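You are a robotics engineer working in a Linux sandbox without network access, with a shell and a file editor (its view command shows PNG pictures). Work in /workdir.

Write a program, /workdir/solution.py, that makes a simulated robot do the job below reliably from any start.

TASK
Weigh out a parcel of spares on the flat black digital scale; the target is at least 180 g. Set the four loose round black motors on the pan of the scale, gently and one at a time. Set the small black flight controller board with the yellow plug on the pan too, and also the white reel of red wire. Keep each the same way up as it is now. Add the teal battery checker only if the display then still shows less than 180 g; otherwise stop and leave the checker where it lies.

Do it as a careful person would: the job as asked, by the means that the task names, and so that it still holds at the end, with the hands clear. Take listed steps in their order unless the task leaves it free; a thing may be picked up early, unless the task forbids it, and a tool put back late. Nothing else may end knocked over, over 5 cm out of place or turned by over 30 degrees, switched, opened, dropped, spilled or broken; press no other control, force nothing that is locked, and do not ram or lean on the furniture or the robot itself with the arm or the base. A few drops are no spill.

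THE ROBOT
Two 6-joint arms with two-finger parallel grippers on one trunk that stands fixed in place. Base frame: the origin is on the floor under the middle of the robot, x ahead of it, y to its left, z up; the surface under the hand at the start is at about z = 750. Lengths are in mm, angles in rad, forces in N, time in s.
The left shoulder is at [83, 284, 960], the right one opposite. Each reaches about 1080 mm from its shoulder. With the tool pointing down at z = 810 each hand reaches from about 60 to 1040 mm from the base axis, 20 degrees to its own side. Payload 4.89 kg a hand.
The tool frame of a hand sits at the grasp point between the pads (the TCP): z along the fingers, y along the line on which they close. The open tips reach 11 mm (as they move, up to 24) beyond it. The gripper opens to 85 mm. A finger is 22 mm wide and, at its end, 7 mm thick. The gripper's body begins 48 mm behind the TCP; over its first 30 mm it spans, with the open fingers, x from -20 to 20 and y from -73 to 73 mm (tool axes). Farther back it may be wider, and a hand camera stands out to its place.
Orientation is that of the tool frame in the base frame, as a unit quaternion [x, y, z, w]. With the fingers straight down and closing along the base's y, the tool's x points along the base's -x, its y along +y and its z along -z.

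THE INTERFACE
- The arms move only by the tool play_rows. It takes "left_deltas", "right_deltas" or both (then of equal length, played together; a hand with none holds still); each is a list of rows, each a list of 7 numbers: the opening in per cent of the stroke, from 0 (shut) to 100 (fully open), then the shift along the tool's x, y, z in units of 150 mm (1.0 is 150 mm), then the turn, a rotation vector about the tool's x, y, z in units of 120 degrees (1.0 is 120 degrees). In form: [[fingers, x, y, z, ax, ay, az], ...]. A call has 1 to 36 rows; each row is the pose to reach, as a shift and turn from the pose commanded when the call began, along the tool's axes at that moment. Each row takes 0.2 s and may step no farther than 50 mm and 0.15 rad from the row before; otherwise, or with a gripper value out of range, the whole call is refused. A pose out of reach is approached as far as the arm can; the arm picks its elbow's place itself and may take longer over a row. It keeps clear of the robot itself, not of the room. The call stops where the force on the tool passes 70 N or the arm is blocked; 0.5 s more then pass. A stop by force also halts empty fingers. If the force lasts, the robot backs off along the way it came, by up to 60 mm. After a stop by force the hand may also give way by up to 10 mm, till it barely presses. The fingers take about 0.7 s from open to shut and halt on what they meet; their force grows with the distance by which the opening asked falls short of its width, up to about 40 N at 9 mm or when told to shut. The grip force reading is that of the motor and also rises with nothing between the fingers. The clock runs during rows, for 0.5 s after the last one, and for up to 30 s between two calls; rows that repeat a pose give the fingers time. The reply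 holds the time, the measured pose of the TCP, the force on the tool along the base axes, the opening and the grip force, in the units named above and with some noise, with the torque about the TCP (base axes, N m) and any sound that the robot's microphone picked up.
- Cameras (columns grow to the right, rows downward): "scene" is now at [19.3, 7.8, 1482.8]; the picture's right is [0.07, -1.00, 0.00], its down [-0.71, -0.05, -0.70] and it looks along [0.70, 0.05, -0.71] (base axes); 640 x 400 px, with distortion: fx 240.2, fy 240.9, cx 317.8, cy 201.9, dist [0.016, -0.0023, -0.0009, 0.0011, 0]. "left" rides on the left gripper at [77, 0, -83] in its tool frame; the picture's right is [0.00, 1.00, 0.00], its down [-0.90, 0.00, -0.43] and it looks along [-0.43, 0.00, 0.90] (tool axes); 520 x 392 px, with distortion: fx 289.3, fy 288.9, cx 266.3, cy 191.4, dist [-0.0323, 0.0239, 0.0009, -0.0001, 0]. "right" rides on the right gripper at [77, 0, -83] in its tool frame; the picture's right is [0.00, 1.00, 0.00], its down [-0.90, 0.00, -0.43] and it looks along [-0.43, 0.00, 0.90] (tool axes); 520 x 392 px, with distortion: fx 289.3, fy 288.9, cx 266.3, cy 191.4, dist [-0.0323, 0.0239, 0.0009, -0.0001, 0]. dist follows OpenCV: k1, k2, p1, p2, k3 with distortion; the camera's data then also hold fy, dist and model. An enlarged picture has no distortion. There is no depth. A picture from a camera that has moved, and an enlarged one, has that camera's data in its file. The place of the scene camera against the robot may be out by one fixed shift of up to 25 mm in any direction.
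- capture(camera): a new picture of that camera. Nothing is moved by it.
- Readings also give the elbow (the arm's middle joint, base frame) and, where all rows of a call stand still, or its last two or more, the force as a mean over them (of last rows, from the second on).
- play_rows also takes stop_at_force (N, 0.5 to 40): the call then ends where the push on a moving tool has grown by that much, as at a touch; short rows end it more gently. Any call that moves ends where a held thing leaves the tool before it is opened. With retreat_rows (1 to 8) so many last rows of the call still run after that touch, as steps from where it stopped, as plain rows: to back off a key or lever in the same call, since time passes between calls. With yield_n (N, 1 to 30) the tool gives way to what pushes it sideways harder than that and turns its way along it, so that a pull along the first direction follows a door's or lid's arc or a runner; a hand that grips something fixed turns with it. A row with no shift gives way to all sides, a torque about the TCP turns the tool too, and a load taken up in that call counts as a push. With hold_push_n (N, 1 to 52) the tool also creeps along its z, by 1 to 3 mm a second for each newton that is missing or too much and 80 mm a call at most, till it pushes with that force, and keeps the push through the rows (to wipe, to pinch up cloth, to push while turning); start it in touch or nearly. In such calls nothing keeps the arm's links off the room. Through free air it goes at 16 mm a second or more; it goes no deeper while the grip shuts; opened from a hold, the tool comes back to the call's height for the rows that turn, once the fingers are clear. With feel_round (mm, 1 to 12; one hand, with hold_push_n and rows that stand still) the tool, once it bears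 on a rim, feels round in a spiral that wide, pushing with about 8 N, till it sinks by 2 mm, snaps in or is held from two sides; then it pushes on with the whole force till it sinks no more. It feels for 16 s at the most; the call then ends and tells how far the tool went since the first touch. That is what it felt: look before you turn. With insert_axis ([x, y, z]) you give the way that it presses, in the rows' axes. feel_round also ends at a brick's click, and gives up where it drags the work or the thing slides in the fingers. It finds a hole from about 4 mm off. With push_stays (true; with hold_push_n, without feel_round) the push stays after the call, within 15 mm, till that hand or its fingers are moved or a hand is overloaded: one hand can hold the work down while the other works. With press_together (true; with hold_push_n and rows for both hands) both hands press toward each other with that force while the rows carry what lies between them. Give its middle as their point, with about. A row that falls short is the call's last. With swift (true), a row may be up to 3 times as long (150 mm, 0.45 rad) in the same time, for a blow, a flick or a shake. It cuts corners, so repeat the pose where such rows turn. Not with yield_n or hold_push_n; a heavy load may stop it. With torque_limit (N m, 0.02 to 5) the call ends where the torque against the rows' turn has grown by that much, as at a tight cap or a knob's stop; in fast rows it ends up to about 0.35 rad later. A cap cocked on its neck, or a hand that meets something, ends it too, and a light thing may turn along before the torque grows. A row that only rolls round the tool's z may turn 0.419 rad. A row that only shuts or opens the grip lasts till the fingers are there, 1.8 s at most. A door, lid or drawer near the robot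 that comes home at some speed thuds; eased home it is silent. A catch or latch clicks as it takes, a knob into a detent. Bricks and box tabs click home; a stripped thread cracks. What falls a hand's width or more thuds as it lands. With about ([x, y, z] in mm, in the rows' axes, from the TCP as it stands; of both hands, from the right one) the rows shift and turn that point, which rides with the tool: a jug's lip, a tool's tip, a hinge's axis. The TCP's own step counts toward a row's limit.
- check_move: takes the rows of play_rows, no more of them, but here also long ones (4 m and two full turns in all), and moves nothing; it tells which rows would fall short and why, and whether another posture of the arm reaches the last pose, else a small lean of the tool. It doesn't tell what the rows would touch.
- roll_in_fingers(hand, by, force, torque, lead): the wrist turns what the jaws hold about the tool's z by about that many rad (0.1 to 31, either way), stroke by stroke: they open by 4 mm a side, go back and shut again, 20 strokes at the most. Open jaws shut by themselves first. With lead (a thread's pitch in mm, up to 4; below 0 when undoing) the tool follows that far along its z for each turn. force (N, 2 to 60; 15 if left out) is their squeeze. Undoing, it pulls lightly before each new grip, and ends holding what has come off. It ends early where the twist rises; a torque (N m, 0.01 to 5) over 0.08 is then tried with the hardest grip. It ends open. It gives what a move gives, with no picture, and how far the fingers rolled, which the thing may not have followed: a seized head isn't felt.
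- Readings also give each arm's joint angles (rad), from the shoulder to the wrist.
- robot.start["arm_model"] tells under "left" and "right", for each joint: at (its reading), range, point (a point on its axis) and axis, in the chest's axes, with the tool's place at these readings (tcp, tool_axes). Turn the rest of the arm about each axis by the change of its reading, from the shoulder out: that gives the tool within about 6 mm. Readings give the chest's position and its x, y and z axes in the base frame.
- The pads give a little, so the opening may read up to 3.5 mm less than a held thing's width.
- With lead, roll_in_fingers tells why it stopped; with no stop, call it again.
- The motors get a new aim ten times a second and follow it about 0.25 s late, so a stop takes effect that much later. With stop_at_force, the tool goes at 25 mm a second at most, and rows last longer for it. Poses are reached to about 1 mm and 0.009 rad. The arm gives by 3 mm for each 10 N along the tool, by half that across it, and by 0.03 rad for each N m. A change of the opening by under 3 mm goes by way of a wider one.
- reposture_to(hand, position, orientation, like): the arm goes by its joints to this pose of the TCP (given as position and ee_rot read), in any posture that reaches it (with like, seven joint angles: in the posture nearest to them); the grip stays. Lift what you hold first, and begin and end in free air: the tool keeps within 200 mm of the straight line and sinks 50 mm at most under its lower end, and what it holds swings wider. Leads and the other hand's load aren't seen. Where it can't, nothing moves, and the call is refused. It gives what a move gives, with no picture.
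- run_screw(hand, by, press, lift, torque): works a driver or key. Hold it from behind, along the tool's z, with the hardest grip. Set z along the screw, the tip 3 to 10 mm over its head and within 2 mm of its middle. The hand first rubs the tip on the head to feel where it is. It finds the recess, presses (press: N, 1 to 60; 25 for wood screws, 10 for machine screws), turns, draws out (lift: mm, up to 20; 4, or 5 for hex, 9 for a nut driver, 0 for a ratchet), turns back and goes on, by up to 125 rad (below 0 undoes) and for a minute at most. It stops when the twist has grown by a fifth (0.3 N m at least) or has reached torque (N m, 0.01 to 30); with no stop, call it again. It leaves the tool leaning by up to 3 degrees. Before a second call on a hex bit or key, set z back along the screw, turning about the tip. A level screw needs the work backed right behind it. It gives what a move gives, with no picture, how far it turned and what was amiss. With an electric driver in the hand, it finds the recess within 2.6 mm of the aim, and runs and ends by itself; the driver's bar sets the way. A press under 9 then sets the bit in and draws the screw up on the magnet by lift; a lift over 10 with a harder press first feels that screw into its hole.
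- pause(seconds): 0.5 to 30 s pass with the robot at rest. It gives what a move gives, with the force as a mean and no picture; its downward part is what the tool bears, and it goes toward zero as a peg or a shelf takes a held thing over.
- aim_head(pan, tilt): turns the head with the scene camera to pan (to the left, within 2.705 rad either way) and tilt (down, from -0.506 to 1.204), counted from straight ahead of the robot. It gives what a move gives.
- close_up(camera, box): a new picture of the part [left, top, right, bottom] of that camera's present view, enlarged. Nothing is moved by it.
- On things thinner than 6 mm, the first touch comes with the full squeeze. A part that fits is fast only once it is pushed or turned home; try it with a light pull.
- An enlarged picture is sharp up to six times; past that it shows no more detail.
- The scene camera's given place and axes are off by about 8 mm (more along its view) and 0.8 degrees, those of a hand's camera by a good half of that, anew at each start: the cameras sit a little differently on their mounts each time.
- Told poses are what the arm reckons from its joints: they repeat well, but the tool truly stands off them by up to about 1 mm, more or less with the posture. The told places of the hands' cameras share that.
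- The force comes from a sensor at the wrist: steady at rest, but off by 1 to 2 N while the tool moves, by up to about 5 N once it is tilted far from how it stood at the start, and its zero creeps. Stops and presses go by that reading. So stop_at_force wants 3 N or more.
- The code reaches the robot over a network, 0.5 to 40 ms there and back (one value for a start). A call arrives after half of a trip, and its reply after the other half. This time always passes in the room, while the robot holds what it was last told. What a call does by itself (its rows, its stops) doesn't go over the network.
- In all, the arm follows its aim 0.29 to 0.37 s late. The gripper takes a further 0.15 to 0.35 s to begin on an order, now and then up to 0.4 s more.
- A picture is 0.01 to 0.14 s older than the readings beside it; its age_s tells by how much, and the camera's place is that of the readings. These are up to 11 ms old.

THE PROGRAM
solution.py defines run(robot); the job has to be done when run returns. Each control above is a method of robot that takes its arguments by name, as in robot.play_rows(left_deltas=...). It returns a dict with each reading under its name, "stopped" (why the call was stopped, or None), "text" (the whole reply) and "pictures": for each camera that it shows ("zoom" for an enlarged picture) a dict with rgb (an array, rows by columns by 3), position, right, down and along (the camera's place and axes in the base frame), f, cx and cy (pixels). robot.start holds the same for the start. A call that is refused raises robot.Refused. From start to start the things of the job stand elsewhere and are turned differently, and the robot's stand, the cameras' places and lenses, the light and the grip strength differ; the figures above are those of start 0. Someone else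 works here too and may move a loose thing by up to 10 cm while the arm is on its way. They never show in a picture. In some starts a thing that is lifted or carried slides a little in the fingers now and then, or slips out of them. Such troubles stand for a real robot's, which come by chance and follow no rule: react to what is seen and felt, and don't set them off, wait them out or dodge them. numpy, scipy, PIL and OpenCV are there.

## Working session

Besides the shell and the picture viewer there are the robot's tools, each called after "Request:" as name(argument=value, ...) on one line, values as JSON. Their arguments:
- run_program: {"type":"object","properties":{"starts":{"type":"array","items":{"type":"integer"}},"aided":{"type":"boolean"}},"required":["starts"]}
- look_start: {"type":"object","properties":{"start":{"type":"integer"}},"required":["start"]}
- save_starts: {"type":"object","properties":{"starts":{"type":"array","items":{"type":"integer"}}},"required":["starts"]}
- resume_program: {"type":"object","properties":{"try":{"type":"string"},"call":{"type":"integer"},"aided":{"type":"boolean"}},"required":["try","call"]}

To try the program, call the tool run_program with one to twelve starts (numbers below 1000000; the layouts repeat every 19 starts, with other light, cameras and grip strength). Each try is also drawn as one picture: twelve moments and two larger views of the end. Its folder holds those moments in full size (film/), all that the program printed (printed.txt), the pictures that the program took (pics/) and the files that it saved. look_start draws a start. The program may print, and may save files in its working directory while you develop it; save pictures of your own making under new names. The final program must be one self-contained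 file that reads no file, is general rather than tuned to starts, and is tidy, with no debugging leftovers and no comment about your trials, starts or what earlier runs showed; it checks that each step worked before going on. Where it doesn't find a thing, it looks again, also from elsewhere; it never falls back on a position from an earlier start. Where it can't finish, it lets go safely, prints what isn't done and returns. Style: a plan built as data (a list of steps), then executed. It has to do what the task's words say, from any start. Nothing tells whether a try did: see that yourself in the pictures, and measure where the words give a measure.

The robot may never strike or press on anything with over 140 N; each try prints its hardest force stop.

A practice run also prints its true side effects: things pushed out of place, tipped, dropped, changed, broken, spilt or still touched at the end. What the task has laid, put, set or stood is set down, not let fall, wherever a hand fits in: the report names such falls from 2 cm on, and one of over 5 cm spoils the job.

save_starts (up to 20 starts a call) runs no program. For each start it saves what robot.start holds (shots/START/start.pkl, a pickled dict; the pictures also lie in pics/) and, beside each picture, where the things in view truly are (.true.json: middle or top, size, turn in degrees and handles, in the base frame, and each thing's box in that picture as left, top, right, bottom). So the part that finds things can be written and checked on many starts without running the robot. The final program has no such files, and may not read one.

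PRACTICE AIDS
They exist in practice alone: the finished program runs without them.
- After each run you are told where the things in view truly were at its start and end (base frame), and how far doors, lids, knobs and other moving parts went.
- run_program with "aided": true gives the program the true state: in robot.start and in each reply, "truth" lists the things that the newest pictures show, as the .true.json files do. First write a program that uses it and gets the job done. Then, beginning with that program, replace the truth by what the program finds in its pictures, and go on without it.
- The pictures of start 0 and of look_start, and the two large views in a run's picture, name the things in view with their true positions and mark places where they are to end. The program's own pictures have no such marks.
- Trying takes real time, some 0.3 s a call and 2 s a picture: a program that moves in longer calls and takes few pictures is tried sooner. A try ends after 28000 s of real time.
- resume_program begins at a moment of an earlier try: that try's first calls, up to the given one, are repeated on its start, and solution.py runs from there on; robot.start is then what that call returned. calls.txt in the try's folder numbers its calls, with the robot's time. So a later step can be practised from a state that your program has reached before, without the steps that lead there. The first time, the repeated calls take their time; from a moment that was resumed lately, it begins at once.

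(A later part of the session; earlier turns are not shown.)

```bash
cd /workdir && ls && ls runs | tail -20 && cat runs/016_start0/log.txt | cut -c1-220 | head -150
```

```text
build.sh
collect.py
common.py
digits.txt
ed.py
explib.py
faults.py
glyphs.pkl
mont.py
pics
runs
shots
slips.py
solution.py
src
src_before_topple
start0
sumlog.sh
t_a.py
t_cal.py
t_cmp.py
t_disp.py
t_find.py
t_font.py
t_geo.py
t_glyph.py
t_glyph2.py
t_lib.py
t_lying.py
t_ocr.py
t_show.py
view
vis.py
012_start38
012_start40
013_start41
014_start42
014_start43
014_start44
014_start45
014_start46
014_start47
014_start48
014_start49
014_start50
014_start51
014_start52
014_start53
015_start0
015_start46
015_start8
016_start0
016_start8
  play l t2 [400.0, 450.0, 1020.0, 0.0, 0.0] [399.5, 449.7, 1019.8] w 85.2 F [0.4, 0.5, -0.3]  
  play r t5 [400.0, -450.0, 1020.0, 0.0, 0.0] [400.1, -450.0, 1019.9] w 85.2 F [0.4, 0.6, -0.1]  
 hints scale [[559.0, 192.0]]
  play l t24 [550.5, 192.0, 938.9, 0.0, 0.0] [550.9, 192.2, 938.9] w 85.2 F [-0.1, 0.4, -0.8]  
 search scale(545.7,196.0,y0,s0.83)
  play l t30 [543.9, 107.8, 943.7, -80.0, 0.0] [543.7, 108.0, 943.8] w 85.2 F [0.4, 0.6, 0.3]  
  play l t33 [439.6, 98.0, 968.3, 0.0, -20.0] [439.8, 97.7, 968.5] w 85.2 F [1.6, -0.1, -0.7]  
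  play l t37 [543.9, 88.2, 943.7, 80.0, 0.0] [543.9, 88.4, 943.4] w 85.2 F [0.2, 0.5, 0.7]  
  play l t40 [587.7, 98.0, 920.0, 0.0, 15.0] [587.6, 98.3, 919.8] w 85.2 F [-0.6, 0.2, 0.1]  
  play l t42 [587.7, 98.0, 902.2, 0.0, 15.0] [587.8, 97.4, 902.4] w 85.2 F [-0.7, 0.5, 0.8]  
  play l t44 [587.7, 98.0, 920.0, 0.0, 15.0] [587.9, 98.5, 920.1] w 85.2 F [-1.0, 0.6, -0.3]  
  play l t46 [540.2, 196.0, 929.4, 0.0, 0.0] [539.9, 195.6, 929.1] w 85.2 F [0.2, -0.1, -0.7]  
WEIGH 0 scale(540.7,197.0,y0,s0.86) []
Done: find and read the scale; 0 g.
 hints motor [[414.0, 47.0], [345.0, 113.0], [292.0, 162.0], [496.0, -51.0]]
  play l t67 [405.3, 47.1, 938.9, 0.0, 0.0] [405.4, 47.2, 939.0] w 85.2 F [0.7, -0.2, -0.6]  
 search motor(334.8,118.2,y13,s0.59) motor(401.6,53.4,y19,s0.52) motor(481.1,-42.4,y1,s0.48)
  play l t73 [385.6, 113.1, 944.0, -75.0, -14.0] [385.7, 112.9, 944.2] w 85.2 F [1.3, -0.4, -0.3]  
  play l t78 [385.6, -6.3, 944.0, 75.0, -14.0] [385.6, -6.1, 944.4] w 85.2 F [0.3, 0.5, -0.3]  
PLAN left motor(401.6,53.4,y19,s0.52) 1.8s 2 checks ([402.0, 53.0, 778.0, 0.0, 0.0], [500.0, 161.0, 812.0, 0.0, 0.0], [598.0, 268.0, 796.0, 0.0, 0.0], 'lift', 34)
  play l t84 [401.6, 53.4, 920.0, 0.0, 0.0] [401.2, 53.4, 919.6] w 44.5 F [0.8, -0.2, -0.2]  
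  play l t85 [401.6, 53.4, 823.5, 0.0, 0.0] [401.6, 53.7, 823.7] w 44.5 F [0.9, 0.3, 0.1]  
 low motor(401.6,53.4,y19,s0.52) motor(400.8,53.0,y19,s0.52)
  play l t87 [400.8, 53.0, 823.5, 0.0, 0.0] [401.5, 52.7, 822.7] w 44.5 F [0.6, 0.3, 0.4]  
  play l t90 [400.8, 53.0, 778.5, 0.0, 0.0] [400.1, 53.2, 779.3] w 44.5 F [0.5, 0.9, -0.3]  
  play l t91 [400.8, 53.0, 778.5, 0.0, 0.0] [401.0, 53.2, 778.6] w 27.5 F [0.0, -0.1, 1.8]  
  play l t93 [400.8, 53.0, 812.5, 0.0, 0.0] [401.2, 53.0, 812.0] w 27.5 F [0.9, 0.3, -1.1]  
  play l t95 [447.7, 227.0, 812.5, 0.0, 0.0] [447.0, 227.1, 812.3] w 27.5 F [0.1, -0.1, -0.1]  
  play l t97 [447.7, 227.0, 812.5, 0.0, 0.0] [448.0, 227.2, 812.3] w 50.5 F [0.4, 0.2, -0.3]  
  play l t99 [447.7, 227.0, 872.5, 0.0, 0.0] [447.5, 226.9, 873.4] w 50.5 F [0.8, 0.2, -0.7]  
Trouble (set motor 1 of 4 on the pan): STAGED DROP.
  play l t100 [447.7, 227.0, 920.0, 0.0, 0.0] [447.8, 227.1, 919.7] w 50.5 F [0.3, 0.4, -0.3]  
  play l t102 [535.2, 197.0, 929.4, 0.0, 0.0] [535.4, 196.6, 929.0] w 85.2 F [0.4, 0.0, -0.3]  
WEIGH 0 scale(541.0,197.7,y0,s0.86) []
  play l t109 [439.2, 227.0, 938.9, 0.0, 0.0] [439.0, 226.5, 938.5] w 85.2 F [0.2, 0.1, -0.1]  
 search motor(334.5,119.0,y13,s0.54)
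 search toppl(432.5,227.7,y178,s0.77) toppl(554.7,295.1,y259,s0.65) toppl(463.9,324.2,y266,s0.64) toppl(385.5,324.1,y269,s0.63) toppl(525.3,95.1,y92,s0.60) toppl(538.7,128.1,y293,s0.58) toppl(513.1,302.2,y70,s0.40) toppl
  play l t117 [416.5, 287.4, 944.0, -75.0, -14.0] [416.2, 288.2, 944.9] w 85.2 F [1.1, -0.4, 0.0]  
  play l t123 [416.5, 168.1, 944.0, 75.0, -14.0] [416.8, 167.5, 943.8] w 85.2 F [0.4, 0.8, 0.2]  
PLAN left toppl(432.5,227.7,y178,s0.77) 1.8s 2 checks ([425.0, 228.0, 782.0, -2.0, -15.0], [519.0, 249.0, 814.0, -2.0, 45.0], [602.0, 271.0, 798.0, 30.0, 45.0], 'lift', 33)
  play l t128 [424.8, 228.0, 920.0, -2.1, -15.0] [425.1, 228.4, 920.0] w 44.0 F [2.4, -0.2, -0.4]  
  play l t130 [424.8, 228.0, 826.5, -2.1, -15.0] [424.2, 227.7, 826.6] w 44.0 F [2.1, -0.3, -0.5]  
 low toppl(432.5,227.7,y178,s0.77) toppl(435.5,226.4,y175,s0.46)
  play l t132 [427.8, 226.6, 826.5, -2.1, -15.0] [428.5, 226.7, 826.6] w 44.0 F [1.6, 0.1, -0.3]  
  play l t134 [427.8, 226.6, 781.5, -2.1, -15.0] [427.9, 226.6, 781.6] w 44.0 F [1.6, 0.4, 0.0]  
  play l t136 [427.8, 226.6, 781.5, -2.1, -15.0] [427.9, 226.7, 781.5] w 27.2 F [2.0, 0.1, -0.1]  
  play l t138 [427.8, 226.6, 814.4, -2.1, -15.0] [427.5, 226.7, 814.2] w 27.2 F [1.6, 0.3, -0.9]  
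  play l t141 [519.3, 249.2, 814.4, -2.1, 45.0] [519.3, 249.4, 814.7] w 27.2 F [-2.7, 0.4, 0.2]  
  play l t143 [601.7, 270.8, 814.4, 30.0, 45.0] [602.0, 271.1, 813.8] w 27.2 F [-1.9, 0.0, -0.1]  
  play l t149 [601.7, 270.8, 792.4, 30.0, 45.0] [601.8, 270.1, 795.0] w 27.2 F [-1.1, 0.5, 0.9] TOUCH 
  play l t151 [601.7, 270.8, 795.0, 30.0, 45.0] [601.9, 271.2, 795.1] w 36.5 F [-1.5, 0.3, 0.4]  
  play l t152 [601.7, 270.8, 835.0, 30.0, 45.0] [601.5, 271.2, 834.4] w 36.5 F [-1.8, 0.5, -0.5]  
  play l t154 [601.7, 270.8, 920.0, 30.0, 45.0] [601.4, 270.2, 920.4] w 36.5 F [-2.0, -0.2, 0.2]  
  play l t157 [535.5, 197.7, 929.4, 0.0, 0.0] [535.8, 198.1, 929.9] w 85.2 F [1.1, 0.4, 0.0]  
WEIGH 31 scale(540.7,197.3,y0,s0.85) [('motor', [49.0, 66.0], 0.49)]
Done: set motor 1 of 4 on the pan; 31 g.
  play l t164 [336.7, 113.4, 938.9, 0.0, 0.0] [335.9, 113.3, 938.3] w 85.2 F [1.3, 0.3, -0.1]  
 search motor(283.0,166.1,y32,s0.57) motor(334.8,118.2,y12,s0.53)
 search toppl(296.2,123.2,y135,s0.45) toppl(461.1,62.6,y34,s0.45) toppl(272.4,236.3,y284,s0.44) toppl(374.3,93.3,y111,s0.37) toppl(461.9,211.9,y191,s0.34) toppl(340.4,119.0,y41,s0.30) toppl(393.5,260.8,y198,s0.27) toppl(
PLAN left motor(334.8,118.2,y12,s0.53) 2.0s 2 checks ([335.0, 118.0, 778.0, 0.0, 0.0], [428.0, 193.0, 812.0, 0.0, 0.0], [522.0, 268.0, 796.0, 0.0, 0.0], 'lift', 34)
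  play l t174 [334.7, 118.2, 920.0, 0.0, 0.0] [335.5, 118.2, 920.2] w 44.5 F [0.7, 0.0, 0.5]  
  play l t175 [334.7, 118.2, 823.5, 0.0, 0.0] [334.4, 117.8, 823.6] w 44.5 F [1.1, -0.2, 0.2]  
 low motor(334.8,118.2,y12,s0.53) motor(333.8,118.1,y13,s0.54)
  play l t177 [333.8, 118.1, 823.5, 0.0, 0.0] [334.4, 117.8, 823.7] w 44.5 F [1.1, -0.2, 0.2]  
  play l t180 [333.8, 118.1, 778.5, 0.0, 0.0] [333.4, 118.8, 778.4] w 44.5 F [0.7, -0.1, 0.7]  
  play l t182 [333.8, 118.1, 778.5, 0.0, 0.0] [333.4, 117.6, 778.3] w 27.5 F [0.6, 0.1, 0.5]  
  play l t183 [333.8, 118.1, 812.5, 0.0, 0.0] [334.5, 118.8, 812.7] w 27.5 F [0.8, 0.3, -0.8]  
  play l t185 [448.7, 177.3, 812.5, 0.0, 0.0] [448.6, 177.4, 811.9] w 27.5 F [0.5, -0.3, -0.2]  
  play l t187 [448.7, 177.3, 812.5, 0.0, 0.0] [448.5, 176.5, 813.0] w 50.5 F [0.3, 0.5, -0.4]  
  play l t189 [448.7, 177.3, 872.5, 0.0, 0.0] [448.7, 177.3, 872.7] w 50.5 F [0.9, 0.3, -0.4]  
Trouble (set motor 2 of 4 on the pan): STAGED DROP.
  play l t191 [448.7, 177.3, 920.0, 0.0, 0.0] [448.5, 177.5, 919.4] w 50.5 F [1.3, 0.3, -0.7]  
  play l t192 [535.2, 197.3, 929.4, 0.0, 0.0] [535.2, 197.1, 929.9] w 85.2 F [0.5, -0.3, 0.0]  
WEIGH 31 scale(541.0,197.3,y0,s0.85) [('motor', [49.0, 66.0], 0.51)]
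  play l t199 [440.2, 177.3, 938.9, 0.0, 0.0] [440.3, 177.4, 938.5] w 85.2 F [0.4, -0.1, 0.0]  
 search
 search toppl(434.5,176.5,y180,s0.75) toppl(573.3,129.1,y255,s0.71) toppl(517.3,130.4,y270,s0.70) toppl(548.6,93.9,y93,s0.70) toppl(487.7,320.4,y263,s0.61) toppl(535.3,295.0,y259,s0.60) toppl(329.4,320.1,y274,s0.54) topp
PLAN left toppl(434.5,176.5,y180,s0.75) 1.8s 2 checks ([427.0, 176.0, 782.0, 0.0, -15.0], [483.0, 222.0, 814.0, 0.0, 45.0], [526.0, 268.0, 798.0, 0.0, 45.0], 'lift', 33)
  play l t208 [426.8, 176.5, 920.0, 0.0, -15.0] [426.8, 176.8, 920.1] w 44.5 F [2.2, 0.4, -0.5]  
  play l t210 [426.8, 176.5, 826.5, 0.0, -15.0] [426.7, 176.8, 826.4] w 44.5 F [2.3, 0.2, -0.2]  
 low toppl(434.5,176.5,y180,s0.75) toppl(437.5,174.1,y173,s0.48)
  play l t211 [429.8, 174.1, 826.5, 0.0, -15.0] [429.6, 173.6, 826.2] w 44.5 F [2.1, 0.3, -0.6]  
  play l t214 [429.8, 174.1, 781.5, 0.0, -15.0] [430.1, 174.1, 781.7] w 44.5 F [1.8, 0.0, -0.1]  
  play l t216 [429.8, 174.1, 781.5, 0.0, -15.0] [430.0, 174.1, 781.7] w 27.5 F [2.2, 0.4, -0.5]  
  play l t217 [429.8, 174.1, 814.4, 0.0, -15.0] [429.6, 173.9, 814.2] w 27.5 F [2.1, 0.1, -1.2]  
  play l t220 [482.6, 222.4, 814.4, 0.0, 45.0] [482.6, 222.9, 814.9] w 27.5 F [-2.3, 0.3, 0.3]  
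  play l t222 [526.3, 268.3, 814.4, 0.0, 45.0] [525.8, 268.6, 814.1] w 27.5 F [-2.6, 0.1, 0.6]  
  play l t228 [526.3, 268.3, 792.4, 0.0, 45.0] [527.0, 267.8, 794.6] w 27.5 F [-2.6, 0.5, 1.3] TOUCH 
  play l t230 [526.3, 268.3, 794.6, 0.0, 45.0] [526.0, 268.9, 794.8] w 36.5 F [-2.6, 0.5, 0.6]  
  play l t232 [526.3, 268.3, 834.6, 0.0, 45.0] [525.8, 267.8, 834.3] w 36.5 F [-2.7, 0.8, 0.8]  
  play l t234 [526.3, 268.3, 920.0, 0.0, 45.0] [526.9, 268.0, 920.4] w 36.5 F [-2.4, 1.1, 0.2]  
  play l t236 [535.5, 197.3, 929.4, 0.0, 0.0] [535.3, 197.3, 929.3] w 85.2 F [0.6, 0.2, 0.0]  
WEIGH 62 scale(540.7,197.3,y0,s0.85) [('motor', [-25.0, 68.0], 0.56), ('motor', [49.0, 66.0], 0.49)]
Done: set motor 2 of 4 on the pan; 62 g.
  play l t243 [283.6, 162.2, 938.9, 0.0, 0.0] [283.9, 162.4, 938.4] w 85.2 F [1.1, 0.4, 0.2]  
 search motor(282.4,166.4,y32,s0.55)
 search toppl(214.3,128.4,y180,s0.59) toppl(192.1,168.9,y224,s0.57) toppl(215.9,60.6,y-1,s0.57) toppl(206.1,305.9,y302,s0.56) toppl(316.8,142.7,y175,s0.52) toppl(201.2,234.1,y291,s0.44) toppl(211.4,24.9,y175,s0.42) toppl
  play l t251 [300.8, 202.3, 944.0, -75.0, -14.0] [300.9, 202.0, 944.1] w 85.2 F [1.0, 0.1, -0.5]  
  play l t257 [300.8, 83.0, 944.0, 75.0, -14.0] [300.5, 83.3, 943.6] w 85.2 F [0.6, 0.5, 0.0]  
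PLAN left toppl(316.8,142.7,y175,s0.52) 1.8s 2 checks ([309.0, 143.0, 782.0, -5.0, -15.0], [540.0, 155.0, 814.0, -5.0, 45.0], [558.0, 268.0, 798.0, 0.0, 45.0], 'lift', 33)
  play l t262 [309.2, 143.4, 920.0, -5.4, -15.0] [309.2, 143.7, 920.9] w 44.5 F [1.6, -0.2, -0.4]  
  play l t264 [309.2, 143.4, 826.5, -5.4, -15.0] [308.6, 143.2, 826.1] w 44.5 F [1.4, 0.2, -0.4]  
 low toppl(316.8,142.7,y175,s0.52) toppl(311.8,141.6,y178,s0.42)
  play l t266 [304.2, 142.3, 826.5, -5.4, -15.0] [304.6, 142.0, 826.3] w 44.5 F [2.4, 0.6, -0.1]  
  play l t268 [304.2, 142.3, 781.5, -5.4, -15.0] [304.6, 142.9, 781.3] w 44.5 F [2.3, 0.1, 0.5]  
  play l t270 [304.2, 142.3, 781.5, -5.4, -15.0] [303.8, 141.8, 782.3] w 0.0 F [2.0, -0.1, 0.1]  
  play l t272 [304.2, 142.3, 781.5, -5.4, -15.0] [304.6, 143.1, 781.6] w 43.5 F [2.3, 0.3, 0.1]  
Trouble (set motor 3 of 4 on the pan): the fingers shut to 0 mm, which is not the toppled motor.
  play l t274 [304.2, 142.3, 920.0, -5.4, -15.0] [303.5, 142.3, 920.0] w 43.5 F [1.5, -0.8, -1.0]  
  play l t276 [308.3, 142.7, 938.9, 0.0, 0.0] [308.7, 142.0, 938.2] w 84.8 F [0.2, -0.5, 0.1]  
 search motor(282.6,166.4,y32,s0.55)
 search toppl(219.1,60.1,y1,s0.61) toppl(211.4,153.0,y225,s0.59) toppl(219.4,12.2,y2,s0.53) toppl(318.6,141.8,y176,s0.52) toppl(456.8,65.1,y73,s0.50) toppl(206.6,111.0,y194,s0.49) toppl(268.1,239.5,y302,s0.48) toppl(287.
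PLAN left toppl(318.6,141.8,y176,s0.52) 1.8s 2 checks ([311.0, 142.0, 782.0, -4.0, -15.0], [540.0, 155.0, 814.0, -4.0, 45.0], [558.0, 268.0, 798.0, 0.0, 45.0], 'lift', 33)
  play l t284 [311.0, 142.4, 920.0, -4.2, -15.0] [310.9, 143.3, 920.8] w 44.5 F [1.5, -0.3, -0.3]  
  play l t286 [311.0, 142.4, 826.5, -4.2, -15.0] [311.0, 141.8, 825.8] w 44.5 F [2.2, 0.5, 0.5]  
 low toppl(318.6,141.8,y176,s0.52) toppl(313.6,143.7,y186,s0.40)
  play l t288 [306.0, 144.3, 826.5, -4.2, -15.0] [306.1, 144.1, 827.2] w 44.8 F [2.2, 0.3, -0.2]  
  play l t290 [306.0, 144.3, 781.5, -4.2, -15.0] [306.0, 144.2, 781.2] w 44.5 F [2.1, -0.1, 0.2]  
  play l t292 [306.0, 144.3, 781.5, -4.2, -15.0] [306.0, 144.2, 781.2] w 0.0 F [2.2, 0.0, -0.2]  
  play l t294 [306.0, 144.3, 781.5, -4.2, -15.0] [306.2, 144.3, 782.0] w 44.0 F [2.4, 0.4, -0.5]  
Trouble (set motor 3 of 4 on the pan): the fingers shut to 0 mm, which is not the toppled motor.
  play l t296 [306.0, 144.3, 920.0, -4.2, -15.0] [305.3, 144.7, 919.8] w 44.0 F [1.9, -0.1, -0.4]  
  play l t298 [310.1, 141.8, 938.9, 0.0, 0.0] [310.2, 141.5, 938.6] w 85.2 F [-0.1, -0.3, -0.6]  
 search motor(282.6,166.2,y32,s0.56)
 search toppl(219.4,60.4,y1,s0.61) toppl(211.8,153.4,y225,s0.58) toppl(318.7,141.6,y176,s0.54) toppl(456.7,64.9,y71,s0.49) toppl(271.4,240.2,y298,s0.49) toppl(208.5,108.0,y189,s0.48) toppl(288.0,103.5,y167,s0.40) toppl(4
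PLAN left toppl(318.7,141.6,y176,s0.54) 1.8s 2 checks ([311.0, 142.0, 782.0, -4.0, -15.0], [541.0, 155.0, 814.0, -4.0, 45.0], [558.0, 268.0, 798.0, 0.0, 45.0], 'lift', 33)
  play l t307 [311.1, 142.2, 920.0, -4.2, -15.0] [310.9, 142.6, 920.5] w 44.5 F [1.8, -0.3, -0.4]  
  play l t309 [311.1, 142.2, 826.5, -4.2, -15.0] [311.4, 142.1, 826.1] w 44.5 F [1.6, 0.4, -0.1]  
 low toppl(318.7,141.6,y176,s0.54) toppl(313.7,144.6,y186,s0.41)
  play l t311 [306.1, 145.2, 826.5, -4.2, -15.0] [306.4, 145.2, 826.2] w 44.5 F [2.1, -0.5, -0.4]  
  play l t313 [306.1, 145.2, 781.5, -4.2, -15.0] [305.8, 145.1, 782.1] w 44.5 F [2.3, -0.3, -0.4]  
  play l t315 [306.1, 145.2, 781.5, -4.2, -15.0] [305.8, 145.0, 780.8] w 0.0 F [2.1, -0.1, -0.3]  
  play l t317 [306.1, 145.2, 781.5, -4.2, -15.0] [306.0, 145.1, 782.0] w 44.5 F [1.8, -0.4, -0.5]  
Trouble (set motor 3 of 4 on the pan): the fingers shut to 0 mm, which is not the toppled motor.
  play l t319 [306.1, 145.2, 920.0, -4.2, -15.0] [305.9, 145.5, 920.3] w 44.5 F [1.8, -0.3, -0.3]  
  play l t321 [310.2, 141.6, 938.9, 0.0, 0.0] [310.0, 141.4, 938.8] w 85.2 F [0.2, 0.2, -0.3]  
 search motor(282.8,166.4,y32,s0.54)
 search toppl(219.7,60.2,y1,s0.61) toppl(212.3,153.0,y225,s0.59) toppl(319.1,141.9,y176,s0.53) toppl(460.0,65.0,y37,s0.52) toppl(271.6,240.1,y299,s0.51) toppl(208.6,107.8,y189,s0.49) toppl(288.6,103.3,y168,s0.41) toppl(3
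PLAN left toppl(319.1,141.9,y176,s0.53) 1.8s 2 checks ([311.0, 142.0, 782.0, -4.0, -15.0], [541.0, 155.0, 814.0, -4.0, 45.0], [558.0, 268.0, 798.0, 0.0, 45.0], 'lift', 33)
  play l t330 [311.4, 142.5, 920.0, -4.2, -15.0] [312.1, 142.3, 920.3] w 44.5 F [1.9, -0.3, -0.2]  
  play l t332 [311.4, 142.5, 826.5, -4.2, -15.0] [310.6, 142.6, 826.0] w 44.5 F [1.8, 0.1, 0.0]  
 low toppl(319.1,141.9,y176,s0.53) toppl(314.1,143.3,y184,s0.42)
  play l t334 [306.4, 143.9, 826.5, -4.2, -15.0] [307.6, 143.8, 826.1] w 44.5 F [2.5, -0.7, 0.0]  
  play l t336 [306.4, 143.9, 781.5, -4.2, -15.0] [306.1, 144.8, 782.1] w 44.5 F [2.0, -0.3, -0.3]  
  play l t338 [306.4, 143.9, 781.5, -4.2, -15.0] [306.2, 142.8, 781.5] w 0.0 F [1.9, -0.5, -0.5]  
  play l t339 [306.4, 143.9, 781.5, -4.2, -15.0] [306.3, 144.7, 781.6] w 43.5 F [2.2, -0.5, 0.2]  
Trouble (set motor 3 of 4 on the pan): the fingers shut to 0 mm, which is not the toppled motor.
  play l t341 [306.4, 143.9, 920.0, -4.2, -15.0] [305.9, 143.8, 920.2] w 43.5 F [2.3, -0.1, -0.5]  
  play l t343 [310.6, 141.9, 938.9, 0.0, 0.0] [311.2, 141.7, 938.9] w 84.8 F [0.5, -0.1, -0.4]  
 search motor(282.6,166.3,y32,s0.55)
```

```bash
cd /workdir && wc -l src/*.py && cat src/g_job.py
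```

```text
   54 src/a_head.py
  157 src/b_models.py
  241 src/c_vision.py
  101 src/d_terrain.py
  185 src/e_arm.py
  123 src/f_plan.py
  334 src/g_job.py
   78 src/z_dev.py
 1273 total


# ---------------------------------------------------------------- the job

class Job:
    """What is known of the bench, and the steps that can be taken on it."""

    def __init__(self, robot):
        self.robot = robot
        self.arms = {side: Arm(robot, side) for side in ("left", "right")}
        self.arm = self.arms["left"]
        self.terrain = Terrain()
        self.overview = []       # the head camera's pictures
        self.hints = {}          # for each kind, places where they show one
        self.scouted = []        # places that have been looked at from both sides
        self.delivered = []      # kinds and places of the things that were set down on the pan
        self.last_place = None   # where the thing that is being fetched was last seen or held
        self.slipped = False     # whether anything has left the fingers on the way
        self.scale = None
        self.load, self.grams = [], None
        self.weighed = False     # whether load and grams are up to date

    # -------- looking

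    def survey(self):
        """Picture the whole bench with the head camera, the arms out of its way."""
        for arm in self.arms.values():
            arm.park()
        self.robot.aim_head(pan=0, tilt=0.98)
        whole = Picture(self.robot.capture(camera="scene")["pictures"]["scene"])
        parts = [whole.box_round(box(x, y, x + 330, y + 500), TABLE + 15) for x in (130, 450, 770) for y in (-580, -80)]
        zooms = [self.robot.close_up(camera="scene", box=part)["pictures"]["zoom"] for part in parts if part]
        self.overview, self.hints = [whole, *map(Picture, zooms)], {}

    def hints_for(self, kind):
        if kind not in self.hints:
            fits = best_first(fit for block in grid((620, -80), 320, 320).reshape(-1, 2)
                              for fit in search(self.overview, kind, block, 165))
            fits = [fit for fit in fits if fit.score > 0.8 * kind.likeness]
            if self.scale:
                fits = [fit for fit in fits if inset(self.scale.to_local(fit.xy), HOUSING) < 25]
                fits.sort(key=lambda fit: distance(fit.xy, self.scale.xy) if fit.score > kind.likeness else np.inf)
            self.hints[kind] = [fit.xy for fit in fits]
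        return self.hints[kind]

    def places_to_look(self, kind):
        """Where it was last, where the head camera saw or now sees one, then all over the bench."""
        if self.last_place is not None:
            yield self.last_place
            self.survey()
        for _ in range(2):
            hints = self.hints_for(kind)
            while hints:
                yield hints.pop(0)
            self.survey()
        for row, y in enumerate(range(280, -500, -185)):
            yield from (np.array([x, y]) for x in range(250, 1000, 180)[::(-1) ** row])

    def use(self, side):
        """Change to this arm; its camera is calibrated once the scale is known."""
        if side != self.arm.side:
            self.arm.park()
            self.arm = self.arms[side]
        if self.scale and self.arm.camera_error is None:
            self.calibrate()
        return self.arm

    def sides_for(self, xy):
        """The arm on the side of a place comes first, unless it has been blocked there more than once."""
        sides = ("left", "right") if xy[1] > -0.2 * xy[0] else ("right", "left")
        return sorted(sides, key=lambda side: sum(distance(bad[:2], xy) < 30 for bad in self.arms[side].blocked) // 2)

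    def calibrate(self):
        arm, centre, shots = self.arm, self.scale.xy * (1, 0.5), []
        for roll, tilt in ((-80, 0), (0, -20), (80, 0), (0, 15)):
            if arm.go_to(viewpoint(centre, roll * part, tilt, 290 - 2.5 * tilt) for part in (1, 0.6)):
                shots.append(arm.look())
        arm.camera_error = camera_error(shots, centre)
        for shot in shots:
            shot.correct(arm.camera_error)
            self.terrain.carve(shot)

    def scout(self, xy):
        """Look across the way from a place to the scale from both sides, to learn how high things stand there."""
        for place in np.linspace(xy, self.scale.xy, 2 + int(distance(xy, self.scale.xy) // 200))[-2::-1]:
            if all(distance(place, done) > 110 for done in self.scouted):
                for roll in (-75, 75):
                    if self.arm.go_to(viewpoint(place, roll * part, -14, 300) for part in (1, 0.7, 0.4)):
                        self.terrain.carve(self.arm.look())
                self.scouted.append(place)

    def look_for(self, kind, xy):
        """The thing of this kind on the bench that is nearest to a place, as a hand camera sees it, or None."""
        arm = self.use(self.sides_for(xy)[0])
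        if not arm.go_to(viewpoint(xy, roll, tilt) for tilt in (0, -20, 15, -35) for roll in (0, 40, -40)):
            return None
        pictures = [arm.look()]
        if kind is MOTOR:
            pictures = arm.look_closer(pictures[0], xy + box(-130, -130, 130, 130), TABLE)
        found = [thing for thing in search(pictures, kind, xy, 150, tries=6) if thing.score > kind.likeness]
        if kind is MOTOR and self.slipped:
            fits = search(pictures, TOPPLED, xy, 150, tries=16)
            found = [fit for fit in fits if fit.score > TOPPLED.likeness and self.terrain.was_bare(fit.xy)] or found
        if self.scale:
            found = [thing for thing in found if inset(self.scale.to_local(thing.xy), HOUSING) < 0]
            self.terrain.doubt(pictures[0], xy, 100)
            self.terrain.carve(pictures[0])
        return min(found, key=lambda thing: distance(thing.xy, xy), default=None)

    def find(self, kind):
        for thing in self.load:
            if thing.kind is kind and thing not in self.parcel():
                return thing
        for place in self.places_to_look(kind):
            thing = self.look_for(kind, place)
            if thing and distance(thing.xy, place) > 50:
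                thing = self.look_for(kind, thing.xy)
            if thing:
                return thing
        raise Lost(f"no {kind.name} is to be seen")

    def weigh(self):
        """Look at the scale: where it is, what stands on it and what it shows."""
        count, grams = len(self.load), self.grams
        for roll, tilt in ((0, 0), (35, 5), (-35, -10)):
            self.scale = self.scale or self.find(SCALE)
            arm = self.use(self.arm.side)
            if not arm.go_to([viewpoint(self.scale.xy, roll, tilt, 275)]):
                continue
            picture = arm.look()
            self.terrain.carve(picture)
            scale = refine([picture], self.scale)
            if scale.score < 0.8 * SCALE.likeness:
                self.scale, self.weighed = None, False
                continue
            self.scale = scale
            pictures = arm.look_closer(picture, scale.to_world(box(*HOUSING) * 1.1), scale.top)
            self.load = [thing for kind in (MOTOR, BOARD, REEL, CHECKER)
                         for thing in search(pictures, kind, scale.xy, 110, scale.top, 8 if kind is MOTOR else 3)
                         if thing.score > kind.likeness and inset(scale.to_local(thing.xy), HOUSING) > 0]
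            window = scale.to_world(box(*np.add(DISPLAY, (-10, -10, 10, 10))))
            shown = read_display(arm.look_closer(picture, window, scale.top), scale)
            if shown is not None:
                self.grams, self.weighed = shown, True
                if grams is None or np.sign(shown - grams) == np.sign(len(self.load) - count):
                    break
        if not self.weighed:
            raise Failed("the display cannot be read")

    def parcel(self):
        """The part of the load that was set down, not dropped, and that stands wholly on the pan."""
        on_pan = [thing for thing in self.load
                  if inset(self.scale.to_local(thing.to_world(thing.kind.outline)), PAN).min() > -6]
        parcel = []
        for kind, xy in self.delivered:
            rest = [thing for thing in on_pan if thing.kind is kind and thing not in parcel]
            parcel += sorted(rest, key=lambda thing: distance(thing.xy, xy))[:1]
        return parcel

    def count(self, kind):
        return sum(thing.kind is kind for thing in self.parcel())

    # -------- handling

    def take(self, thing, plan):
        """Come down over the thing, check that it is still there, and shut the fingers on it."""
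        arm, kind = self.arm, thing.kind
        arm.travel(plan.approach, kind.approach_opening)
        picture = arm.look()
        self.terrain.carve(picture)
        seen = refine([picture], thing)
        if seen.score < 0.8 * kind.likeness:
            raise Failed(f"the {kind.name} is no longer under the hand")
        grip = plan.grip + np.r_[seen.xy - thing.xy, 0, 0, 0]
        arm.move(at_height(grip, arm.pose[2]))
        flat = kind.height < 10
        met = arm.lower(grip[2] + 5 * flat, speed=25, force=5)
        if flat and not met:
            rise = kind.band[0] + tip_reach(kind.width) - tip_reach(arm.opening)
            met = arm.lower(grip[2] - rise - 3, speed=4, force=3) and arm.pose[2] > grip[2]
            arm.move(at_height(grip, max(arm.pose[2] + rise, grip[2] - 1.5)))
        if met:
            arm.blocked.append(grip)
            raise Failed(f"the fingers met something on their way down to the {kind.name}")
        arm.set_fingers(0)
        width = arm.reading("gripper_width")
        if abs(width - kind.width) > 4.5:
            arm.set_fingers(kind.approach_opening)
            raise Failed(f"the fingers shut to {width:.0f} mm, which is not the {kind.name}")

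    def set_down(self, z):
        """Lower the held thing slowly until it is borne, which is expected at z; tells whether it was."""
        arm = self.arm
        if arm.pose[2] > z + 20:
            arm.move(at_height(arm.pose, z + 16), speed=80)
        touch = np.inf
        while arm.lower(z - 6, speed=4, force=3):
            if arm.pose[2] < z + 2.5 or arm.pose[2] > touch - 1.5:
                return True
            touch = arm.pose[2]
        return False

    def let_go(self):
        arm = self.arm
        arm.set_fingers(min(arm.reading("gripper_width") + 9, OPEN))
        arm.move(at_height(arm.pose, arm.pose[2] + 40), speed=80)

    def carry(self, kind, plan):
        """Take the held thing to its spot; if it cannot be set down there, it is put back."""
        arm, passed = self.arm, [self.arm.pose]
        try:
            for pose in (at_height(arm.pose, plan.route[0][2]), *plan.route[1:]):
                arm.move(pose, speed=140)
                if not arm.holds():
                    raise Failed(f"the {kind.name} has slipped out")
                passed.append(pose)
            if not self.set_down(plan.rest[2]):
                raise Failed("the pan was not felt")
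        except Failed:
            arm.set_fingers(0)
            if arm.holds():
                arm.move(*passed[:0:-1], speed=140)
                self.set_down(passed[0][2])
            else:
                self.slipped = True
            self.last_place = arm.pose[:2]
            self.let_go()
            raise
        self.delivered.append((kind, plan.rest[:2]))
        self.let_go()

    def transfer(self, kind):
        """Find a thing of this kind, plan its way and take it to the pan."""
        thing = self.find(kind)
        self.last_place = thing.xy
        if thing.base == TABLE:
            self.scout(thing.xy)
        room = Room(self.terrain, self.scale, self.load, thing)
        plans = (plan_transfer(self.use(side), room, self.scale, thing) for side in self.sides_for(thing.xy))
        plan = next(filter(None, plans), None)
        if plan is None:
            raise Failed(f"neither arm has a way to take the {kind.name} to the pan")
        self.weighed = thing.base == TABLE
        try:
            self.take(thing, plan)
            self.weighed = False
            self.carry(kind, plan)
        except FellShort:
            self.arm.blocked.append(plan.grip)
            raise

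    def withdraw(self):
        """Set down whatever is still held and take the hands clear."""
        if self.arm.holds():
            self.arm.lower(TABLE + 10, speed=10, force=3)
            self.let_go()
        for arm in self.arms.values():
            arm.park()

    # -------- steps

    def find_scale(self):
        self.survey()
        self.weigh()

    def put_on(self, kind, count=1):
        """See to it that `count` things of this kind stand on the pan."""
        if not self.weighed:
            self.weigh()
        if self.count(kind) < count:
            before = self.grams
            self.transfer(kind)
            self.weigh()
            if self.count(kind) < count or self.grams < before:
                raise Failed(f"the {kind.name} is not seen on the pan, and the display shows {self.grams} g")
        self.last_place = None

    def top_up(self):
        if not self.weighed:
            self.weigh()
        if self.grams < TARGET_GRAMS:
            self.put_on(CHECKER)

    def confirm(self):
        """Read the scale once more, and make up for anything that has left the pan."""
        self.weighed = False
        for kind, count in ((MOTOR, 4), (BOARD, 1), (REEL, 1)):
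            self.put_on(kind, count)
        if self.grams < TARGET_GRAMS:
            raise Failed(f"the display shows only {self.grams} g")


@dataclass(frozen=True)
class Step:
    aim: str
    action: object
    arguments: tuple = ()


PLAN = [
    Step("find and read the scale", Job.find_scale),
    *(Step(f"set motor {count} of 4 on the pan", Job.put_on, (MOTOR, count)) for count in range(1, 5)),
    Step("set the flight controller board on the pan", Job.put_on, (BOARD,)),
    Step("set the reel of red wire on the pan", Job.put_on, (REEL,)),
    Step(f"add the battery checker only if the display shows less than {TARGET_GRAMS} g", Job.top_up),
    Step("check the parcel", Job.confirm),
]


def carry_out(step, job):
    """Try a step until it has worked; tells whether it has."""
    for _ in range(ATTEMPTS):
        try:
            step.action(job, *step.arguments)
        except Failed as failure:
            print(f"Trouble ({step.aim}): {failure}.")
            if isinstance(failure, Lost) or job.arm.holds():
                break
        else:
            print(f"Done: {step.aim}; {job.grams} g.")
            return True
    return False


def run(robot):
    job, left = Job(robot), list(PLAN)
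    while left and carry_out(left[0], job):
        left.pop(0)
    try:
        job.withdraw()
    except Failed as failure:
        print(f"Not done: take the hands clear ({failure}).")
    for step in left:
        print(f"Not done: {step.aim}.")
```

```bash
cd /workdir && grep -v "play" runs/016_start8/log.txt | cut -c1-260 | head -60; cat faults.py; diff -r src src_before_topple
```

```text
 hints scale [[594.0, 205.0], [154.0, -211.0]]
 search scale(586.7,193.3,y-1,s0.76)
WEIGH 0 scale(590.3,197.0,y-1,s0.81) []
Done: find and read the scale; 0 g.
 hints motor [[411.0, 182.0], [500.0, -19.0], [331.0, 60.0], [452.0, -85.0]]
 search motor(406.7,172.0,y19,s0.54) motor(328.8,49.0,y28,s0.49)
PLAN left motor(406.7,172.0,y19,s0.54) 1.9s 2 checks ([407.0, 172.0, 778.0, 0.0, 0.0], [477.0, 120.0, 812.0, 0.0, 0.0], [648.0, 267.0, 796.0, 0.0, 0.0], 'lift', 34)
 low motor(406.7,172.0,y19,s0.54) motor(406.5,171.6,y19,s0.52)
Trouble (set motor 1 of 4 on the pan): STAGED DROP.
WEIGH 0 scale(591.3,197.3,y-1,s0.78) []
 search
 search toppl(595.4,296.2,y265,s0.68) toppl(574.0,95.1,y96,s0.60) toppl(481.5,224.9,y182,s0.57) toppl(590.2,128.9,y281,s0.57) toppl(546.9,335.9,y16,s0.43) toppl(639.3,120.9,y313,s0.39) toppl(564.6,302.8,y70,s0.38) toppl(494.5,334.6,y96,s0.36) toppl(627.0,293.6
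PLAN left toppl(481.5,224.9,y182,s0.57) 1.8s 2 checks ([474.0, 225.0, 782.0, 2.0, -15.0], [500.0, 222.0, 814.0, 2.0, 45.0], [614.0, 268.0, 798.0, 2.0, 45.0], 'lift', 33)
 low toppl(481.5,224.9,y182,s0.57) toppl(485.1,222.0,y175,s0.38)
Trouble (set motor 1 of 4 on the pan): the toppled motor is no longer under the hand.
 search
 search toppl(598.5,296.2,y264,s0.66) toppl(567.7,131.0,y268,s0.58) toppl(481.8,224.8,y182,s0.58) toppl(420.0,368.6,y297,s0.56) toppl(610.9,128.4,y290,s0.54) toppl(534.6,335.1,y101,s0.50) toppl(556.9,98.4,y44,s0.47) toppl(369.3,334.0,y90,s0.33) toppl(484.5,334
PLAN left toppl(481.8,224.8,y182,s0.58) 1.9s 2 checks ([474.0, 225.0, 782.0, 2.0, -15.0], [550.0, 247.0, 814.0, 2.0, 45.0], [614.0, 268.0, 798.0, 2.0, 45.0], 'lift', 33)
 low toppl(481.8,224.8,y182,s0.58) toppl(484.8,222.5,y176,s0.37)
Trouble (set motor 1 of 4 on the pan): the toppled motor is no longer under the hand.
 search
 search toppl(604.8,295.1,y255,s0.66) toppl(568.0,131.3,y264,s0.56) toppl(481.7,224.9,y182,s0.56) toppl(611.2,128.0,y289,s0.54) toppl(558.9,96.2,y52,s0.52) toppl(534.4,335.3,y102,s0.51) toppl(573.2,296.1,y265,s0.51) toppl(370.1,333.9,y90,s0.32) toppl(491.6,334
PLAN left toppl(481.7,224.9,y182,s0.56) 1.7s 2 checks ([474.0, 225.0, 782.0, 2.0, -15.0], [500.0, 222.0, 814.0, 2.0, 45.0], [614.0, 268.0, 798.0, 2.0, 45.0], 'lift', 33)
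 low toppl(481.7,224.9,y182,s0.56) toppl(484.8,222.1,y175,s0.37)
Trouble (set motor 1 of 4 on the pan): the toppled motor is no longer under the hand.
 search
 search toppl(595.5,296.1,y265,s0.66) toppl(482.0,224.6,y182,s0.57) toppl(567.9,130.8,y270,s0.57) toppl(611.1,128.1,y291,s0.55) toppl(559.3,95.8,y52,s0.52) toppl(534.3,335.0,y99,s0.50) toppl(369.5,333.6,y90,s0.32) toppl(491.5,334.5,y95,s0.31) toppl(521.9,105.2
PLAN left toppl(482.0,224.6,y182,s0.57) 2.0s 2 checks ([474.0, 224.0, 782.0, 2.0, -15.0], [550.0, 246.0, 814.0, 2.0, 45.0], [614.0, 268.0, 798.0, 2.0, 45.0], 'lift', 33)
 low toppl(482.0,224.6,y182,s0.57) toppl(485.1,222.0,y175,s0.36)
Trouble (set motor 1 of 4 on the pan): the toppled motor is no longer under the hand.
 search
 search toppl(605.0,295.2,y256,s0.66) toppl(625.1,118.0,y216,s0.63) toppl(585.8,128.2,y292,s0.62) toppl(481.8,224.8,y182,s0.57) toppl(558.9,95.8,y52,s0.52) toppl(534.5,335.1,y100,s0.49) toppl(569.7,302.8,y88,s0.36) toppl(491.2,334.3,y95,s0.30) toppl(374.4,334.
PLAN left toppl(481.8,224.8,y182,s0.57) 1.9s 2 checks ([474.0, 225.0, 782.0, 2.0, -15.0], [550.0, 247.0, 814.0, 2.0, 45.0], [614.0, 268.0, 798.0, 2.0, 45.0], 'lift', 33)
 low toppl(481.8,224.8,y182,s0.57) toppl(485.1,222.0,y175,s0.38)
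Trouble (set motor 1 of 4 on the pan): the toppled motor is no longer under the hand.
 search
 search toppl(595.6,296.1,y263,s0.66) toppl(625.8,116.6,y210,s0.64) toppl(514.0,324.5,y266,s0.59) toppl(568.0,130.7,y270,s0.58) toppl(482.0,224.7,y182,s0.57) toppl(559.4,95.7,y52,s0.53) toppl(535.6,354.8,y203,s0.44) toppl(485.2,334.4,y88,s0.32) toppl(369.6,334
PLAN left toppl(482.0,224.7,y182,s0.57) 1.7s 2 checks ([474.0, 224.0, 782.0, 2.0, -15.0], [500.0, 222.0, 814.0, 2.0, 45.0], [614.0, 268.0, 798.0, 2.0, 45.0], 'lift', 33)
 low toppl(482.0,224.7,y182,s0.57) toppl(485.0,222.3,y176,s0.38)
Trouble (set motor 1 of 4 on the pan): the toppled motor is no longer under the hand.
 search
 search toppl(595.8,296.0,y265,s0.66) toppl(568.2,130.8,y264,s0.56) toppl(481.9,224.6,y182,s0.56) toppl(611.4,127.9,y291,s0.55) toppl(559.2,95.9,y52,s0.51) toppl(534.7,334.9,y100,s0.51) toppl(535.6,375.3,y197,s0.40) toppl(501.0,334.7,y84,s0.34) toppl(370.4,333
PLAN left toppl(481.9,224.6,y182,s0.56) 1.8s 2 checks ([474.0, 224.0, 782.0, 2.0, -15.0], [550.0, 246.0, 814.0, 2.0, 45.0], [614.0, 268.0, 798.0, 2.0, 45.0], 'lift', 33)
 low toppl(481.9,224.6,y182,s0.56) toppl(484.8,221.6,y173,s0.37)
Trouble (set motor 1 of 4 on the pan): the toppled motor is no longer under the hand.
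 search
 search toppl(595.7,296.2,y265,s0.65) toppl(481.8,224.8,y182,s0.57) toppl(568.1,131.1,y268,s0.56) toppl(611.3,128.0,y289,s0.54) toppl(558.9,96.3,y52,s0.51) toppl(534.8,335.1,y100,s0.50) toppl(564.9,303.1,y69,s0.36) toppl(491.7,334.7,y101,s0.32) toppl(369.7,334
PLAN left toppl(481.8,224.8,y182,s0.57) 1.9s 2 checks ([474.0, 225.0, 782.0, 2.0, -15.0], [550.0, 247.0, 814.0, 2.0, 45.0], [614.0, 268.0, 798.0, 2.0, 45.0], 'lift', 33)
 low toppl(481.8,224.8,y182,s0.57) toppl(484.8,221.5,y173,s0.35)
Trouble (set motor 1 of 4 on the pan): the toppled motor is no longer under the hand.
 search
 search toppl(595.6,296.1,y265,s0.65) toppl(624.8,115.4,y199,s0.60) toppl(482.0,224.6,y182,s0.57) toppl(568.0,130.8,y268,s0.56) toppl(534.9,335.0,y100,s0.51) toppl(557.7,97.8,y44,s0.47) toppl(535.7,375.5,y196,s0.40) toppl(500.3,334.8,y84,s0.34) toppl(371.2,333
PLAN left toppl(482.0,224.6,y182,s0.57) 1.8s 2 checks ([474.0, 224.0, 782.0, 2.0, -15.0], [550.0, 246.0, 814.0, 2.0, 45.0], [614.0, 268.0, 798.0, 2.0, 45.0], 'lift', 33)
 low toppl(482.0,224.6,y182,s0.57) toppl(484.9,222.2,y175,s0.37)
Trouble (set motor 1 of 4 on the pan): the toppled motor is no longer under the hand.
 search
 search toppl(585.0,295.7,y262,s0.66) toppl(590.6,128.6,y279,s0.57) toppl(481.8,224.4,y182,s0.57) toppl(559.0,95.9,y52,s0.53) toppl(534.6,334.7,y98,s0.48) toppl(625.8,292.8,y248,s0.34) toppl(369.8,333.5,y90,s0.31) toppl(491.2,334.2,y96,s0.31) toppl(522.8,104.7
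PLAN left toppl(481.8,224.4,y182,s0.57) 1.7s 2 checks ([474.0, 224.0, 782.0, 2.0, -15.0], [550.0, 246.0, 814.0, 2.0, 45.0], [614.0, 268.0, 798.0, 2.0, 45.0], 'lift', 33)
 low toppl(481.8,224.4,y182,s0.57) toppl(485.1,222.1,y175,s0.37)
Trouble (set motor 1 of 4 on the pan): the toppled motor is no longer under the hand.

# ---- fault injection (development only): let each motor fall on the scale's edge once
_carry = Job.carry
_dropped = set()
def carry(self, kind, plan):
    n = len(self.delivered)
    if kind is MOTOR and n not in _dropped and plan.rest[4] < 44:
        _dropped.add(n); arm = self.arm
        xy = self.scale.to_world([(-84 - 9, 30), (-84 - 8, -20), (-55, -109 - 9), (-84 - 10, -70)][n])
        arm.move(at_height(arm.pose, plan.route[0][2]), speed=140)
        tip = tool_axes(*arm.pose[3:]) @ (0, 0, 17)
        arm.move(np.r_[xy - tip[:2], arm.pose[2:]], speed=140)
        arm.set_fingers(50); arm.move(at_height(arm.pose, arm.pose[2] + 60)); self.slipped = True; self.last_place = xy
        raise Failed("STAGED DROP")
    _carry(self, kind, plan)
Job.carry = carry
del PLAN[5:]
diff -r src/b_models.py src_before_topple/b_models.py
43d42
<     tilts: tuple = (0, 15, -15, 25, 35, 43)
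77,82d75
< def barrel(colour, start, end, radius):
<     """Prisms for a part of a motor that lies on its side."""
<     corners = [radius * unit(angle) for angle in (15, 45, 75)]
<     return [(colour, 14 - high, 14 + high, box(start, -wide, end, wide)) for wide, high in corners]
< 
< 
91,94d83
< TOPPLED = Kind("toppled motor", (
<     *barrel(BLACK, -10.5, -6.5, 12.3), *barrel(BLACK, -6.5, 6.5, 14.3), *barrel(SILVER, 6.5, 7, 13.6),
<     (BLACK, 22, 22, box(-6.5, -12, 6, 12)), (SILVER, 12, 16, box(7, -2.3, 21.5, 2.3))),
<     face=14, period=360, pixel=1.6, detail=8, likeness=0.5, width=28, band=(6, 22), hold=3, grips=(0,), tilts=(-15,))
diff -r src/d_terrain.py src_before_topple/d_terrain.py
26d25
<         self.once_bare = self.free[0].copy()
41,45d39
<         self.once_bare |= self.free[0]
< 
<     def was_bare(self, xy):
<         column, row = self.index(xy)
<         return self.once_bare[row, column]
diff -r src/f_plan.py src_before_topple/f_plan.py
33c33
<     for roll, tilt in itertools.product(rolls or range(-180, 181, 20), thing.kind.tilts):
---
>     for roll, tilt in itertools.product(rolls or range(-180, 181, 20), (0, 15, -15, 25, 35, 43)):
44,52d43
< def as_carried(thing, grip):
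<     """The thing and its grip as they travel: a toppled motor is swung up so far that it stands when let go."""
<     if thing.kind is not TOPPLED:
<         return thing, grip
<     to_centre = (np.r_[thing.xy, thing.top] - grip[:3]) @ tool_axes(*grip[3:])
<     centre = np.r_[thing.to_world((7, 0)), thing.base + 15]
<     return replace(thing, kind=MOTOR), np.r_[centre - tool_axes(grip[3], 45) @ to_centre, grip[3], 45]
< 
< 
117,119c108,109
<         carried = as_carried(thing, grip)
<         options = [(spot_cost + route_cost, route, rest) for spot_cost, rest in spots(room, scale, *carried)[:4]
<                    for route_cost, route in routes(room, *carried, rest)]
---
>         options = [(spot_cost + route_cost, route, rest) for spot_cost, rest in spots(room, scale, thing, grip)[:4]
>                    for route_cost, route in routes(room, thing, grip, rest)]
diff -r src/g_job.py src_before_topple/g_job.py
18d17
<         self.slipped = False     # whether anything has left the fingers on the way
100,103c99,100
<         found = [thing for thing in search(pictures, kind, xy, 150, tries=6) if thing.score > kind.likeness]
<         if kind is MOTOR and self.slipped:
<             fits = search(pictures, TOPPLED, xy, 150, tries=16)
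<             found = [fit for fit in fits if fit.score > TOPPLED.likeness and self.terrain.was_bare(fit.xy)] or found
---
>         found = [thing for thing in search(pictures, kind, xy, 150, tries=6) if thing.score > kind.likeness
>                  and not (self.scale and inset(self.scale.to_local(thing.xy), HOUSING) > 0)]
105d101
<             found = [thing for thing in found if inset(self.scale.to_local(thing.xy), HOUSING) < 0]
224,225d219
<             else:
<                 self.slipped = True
```

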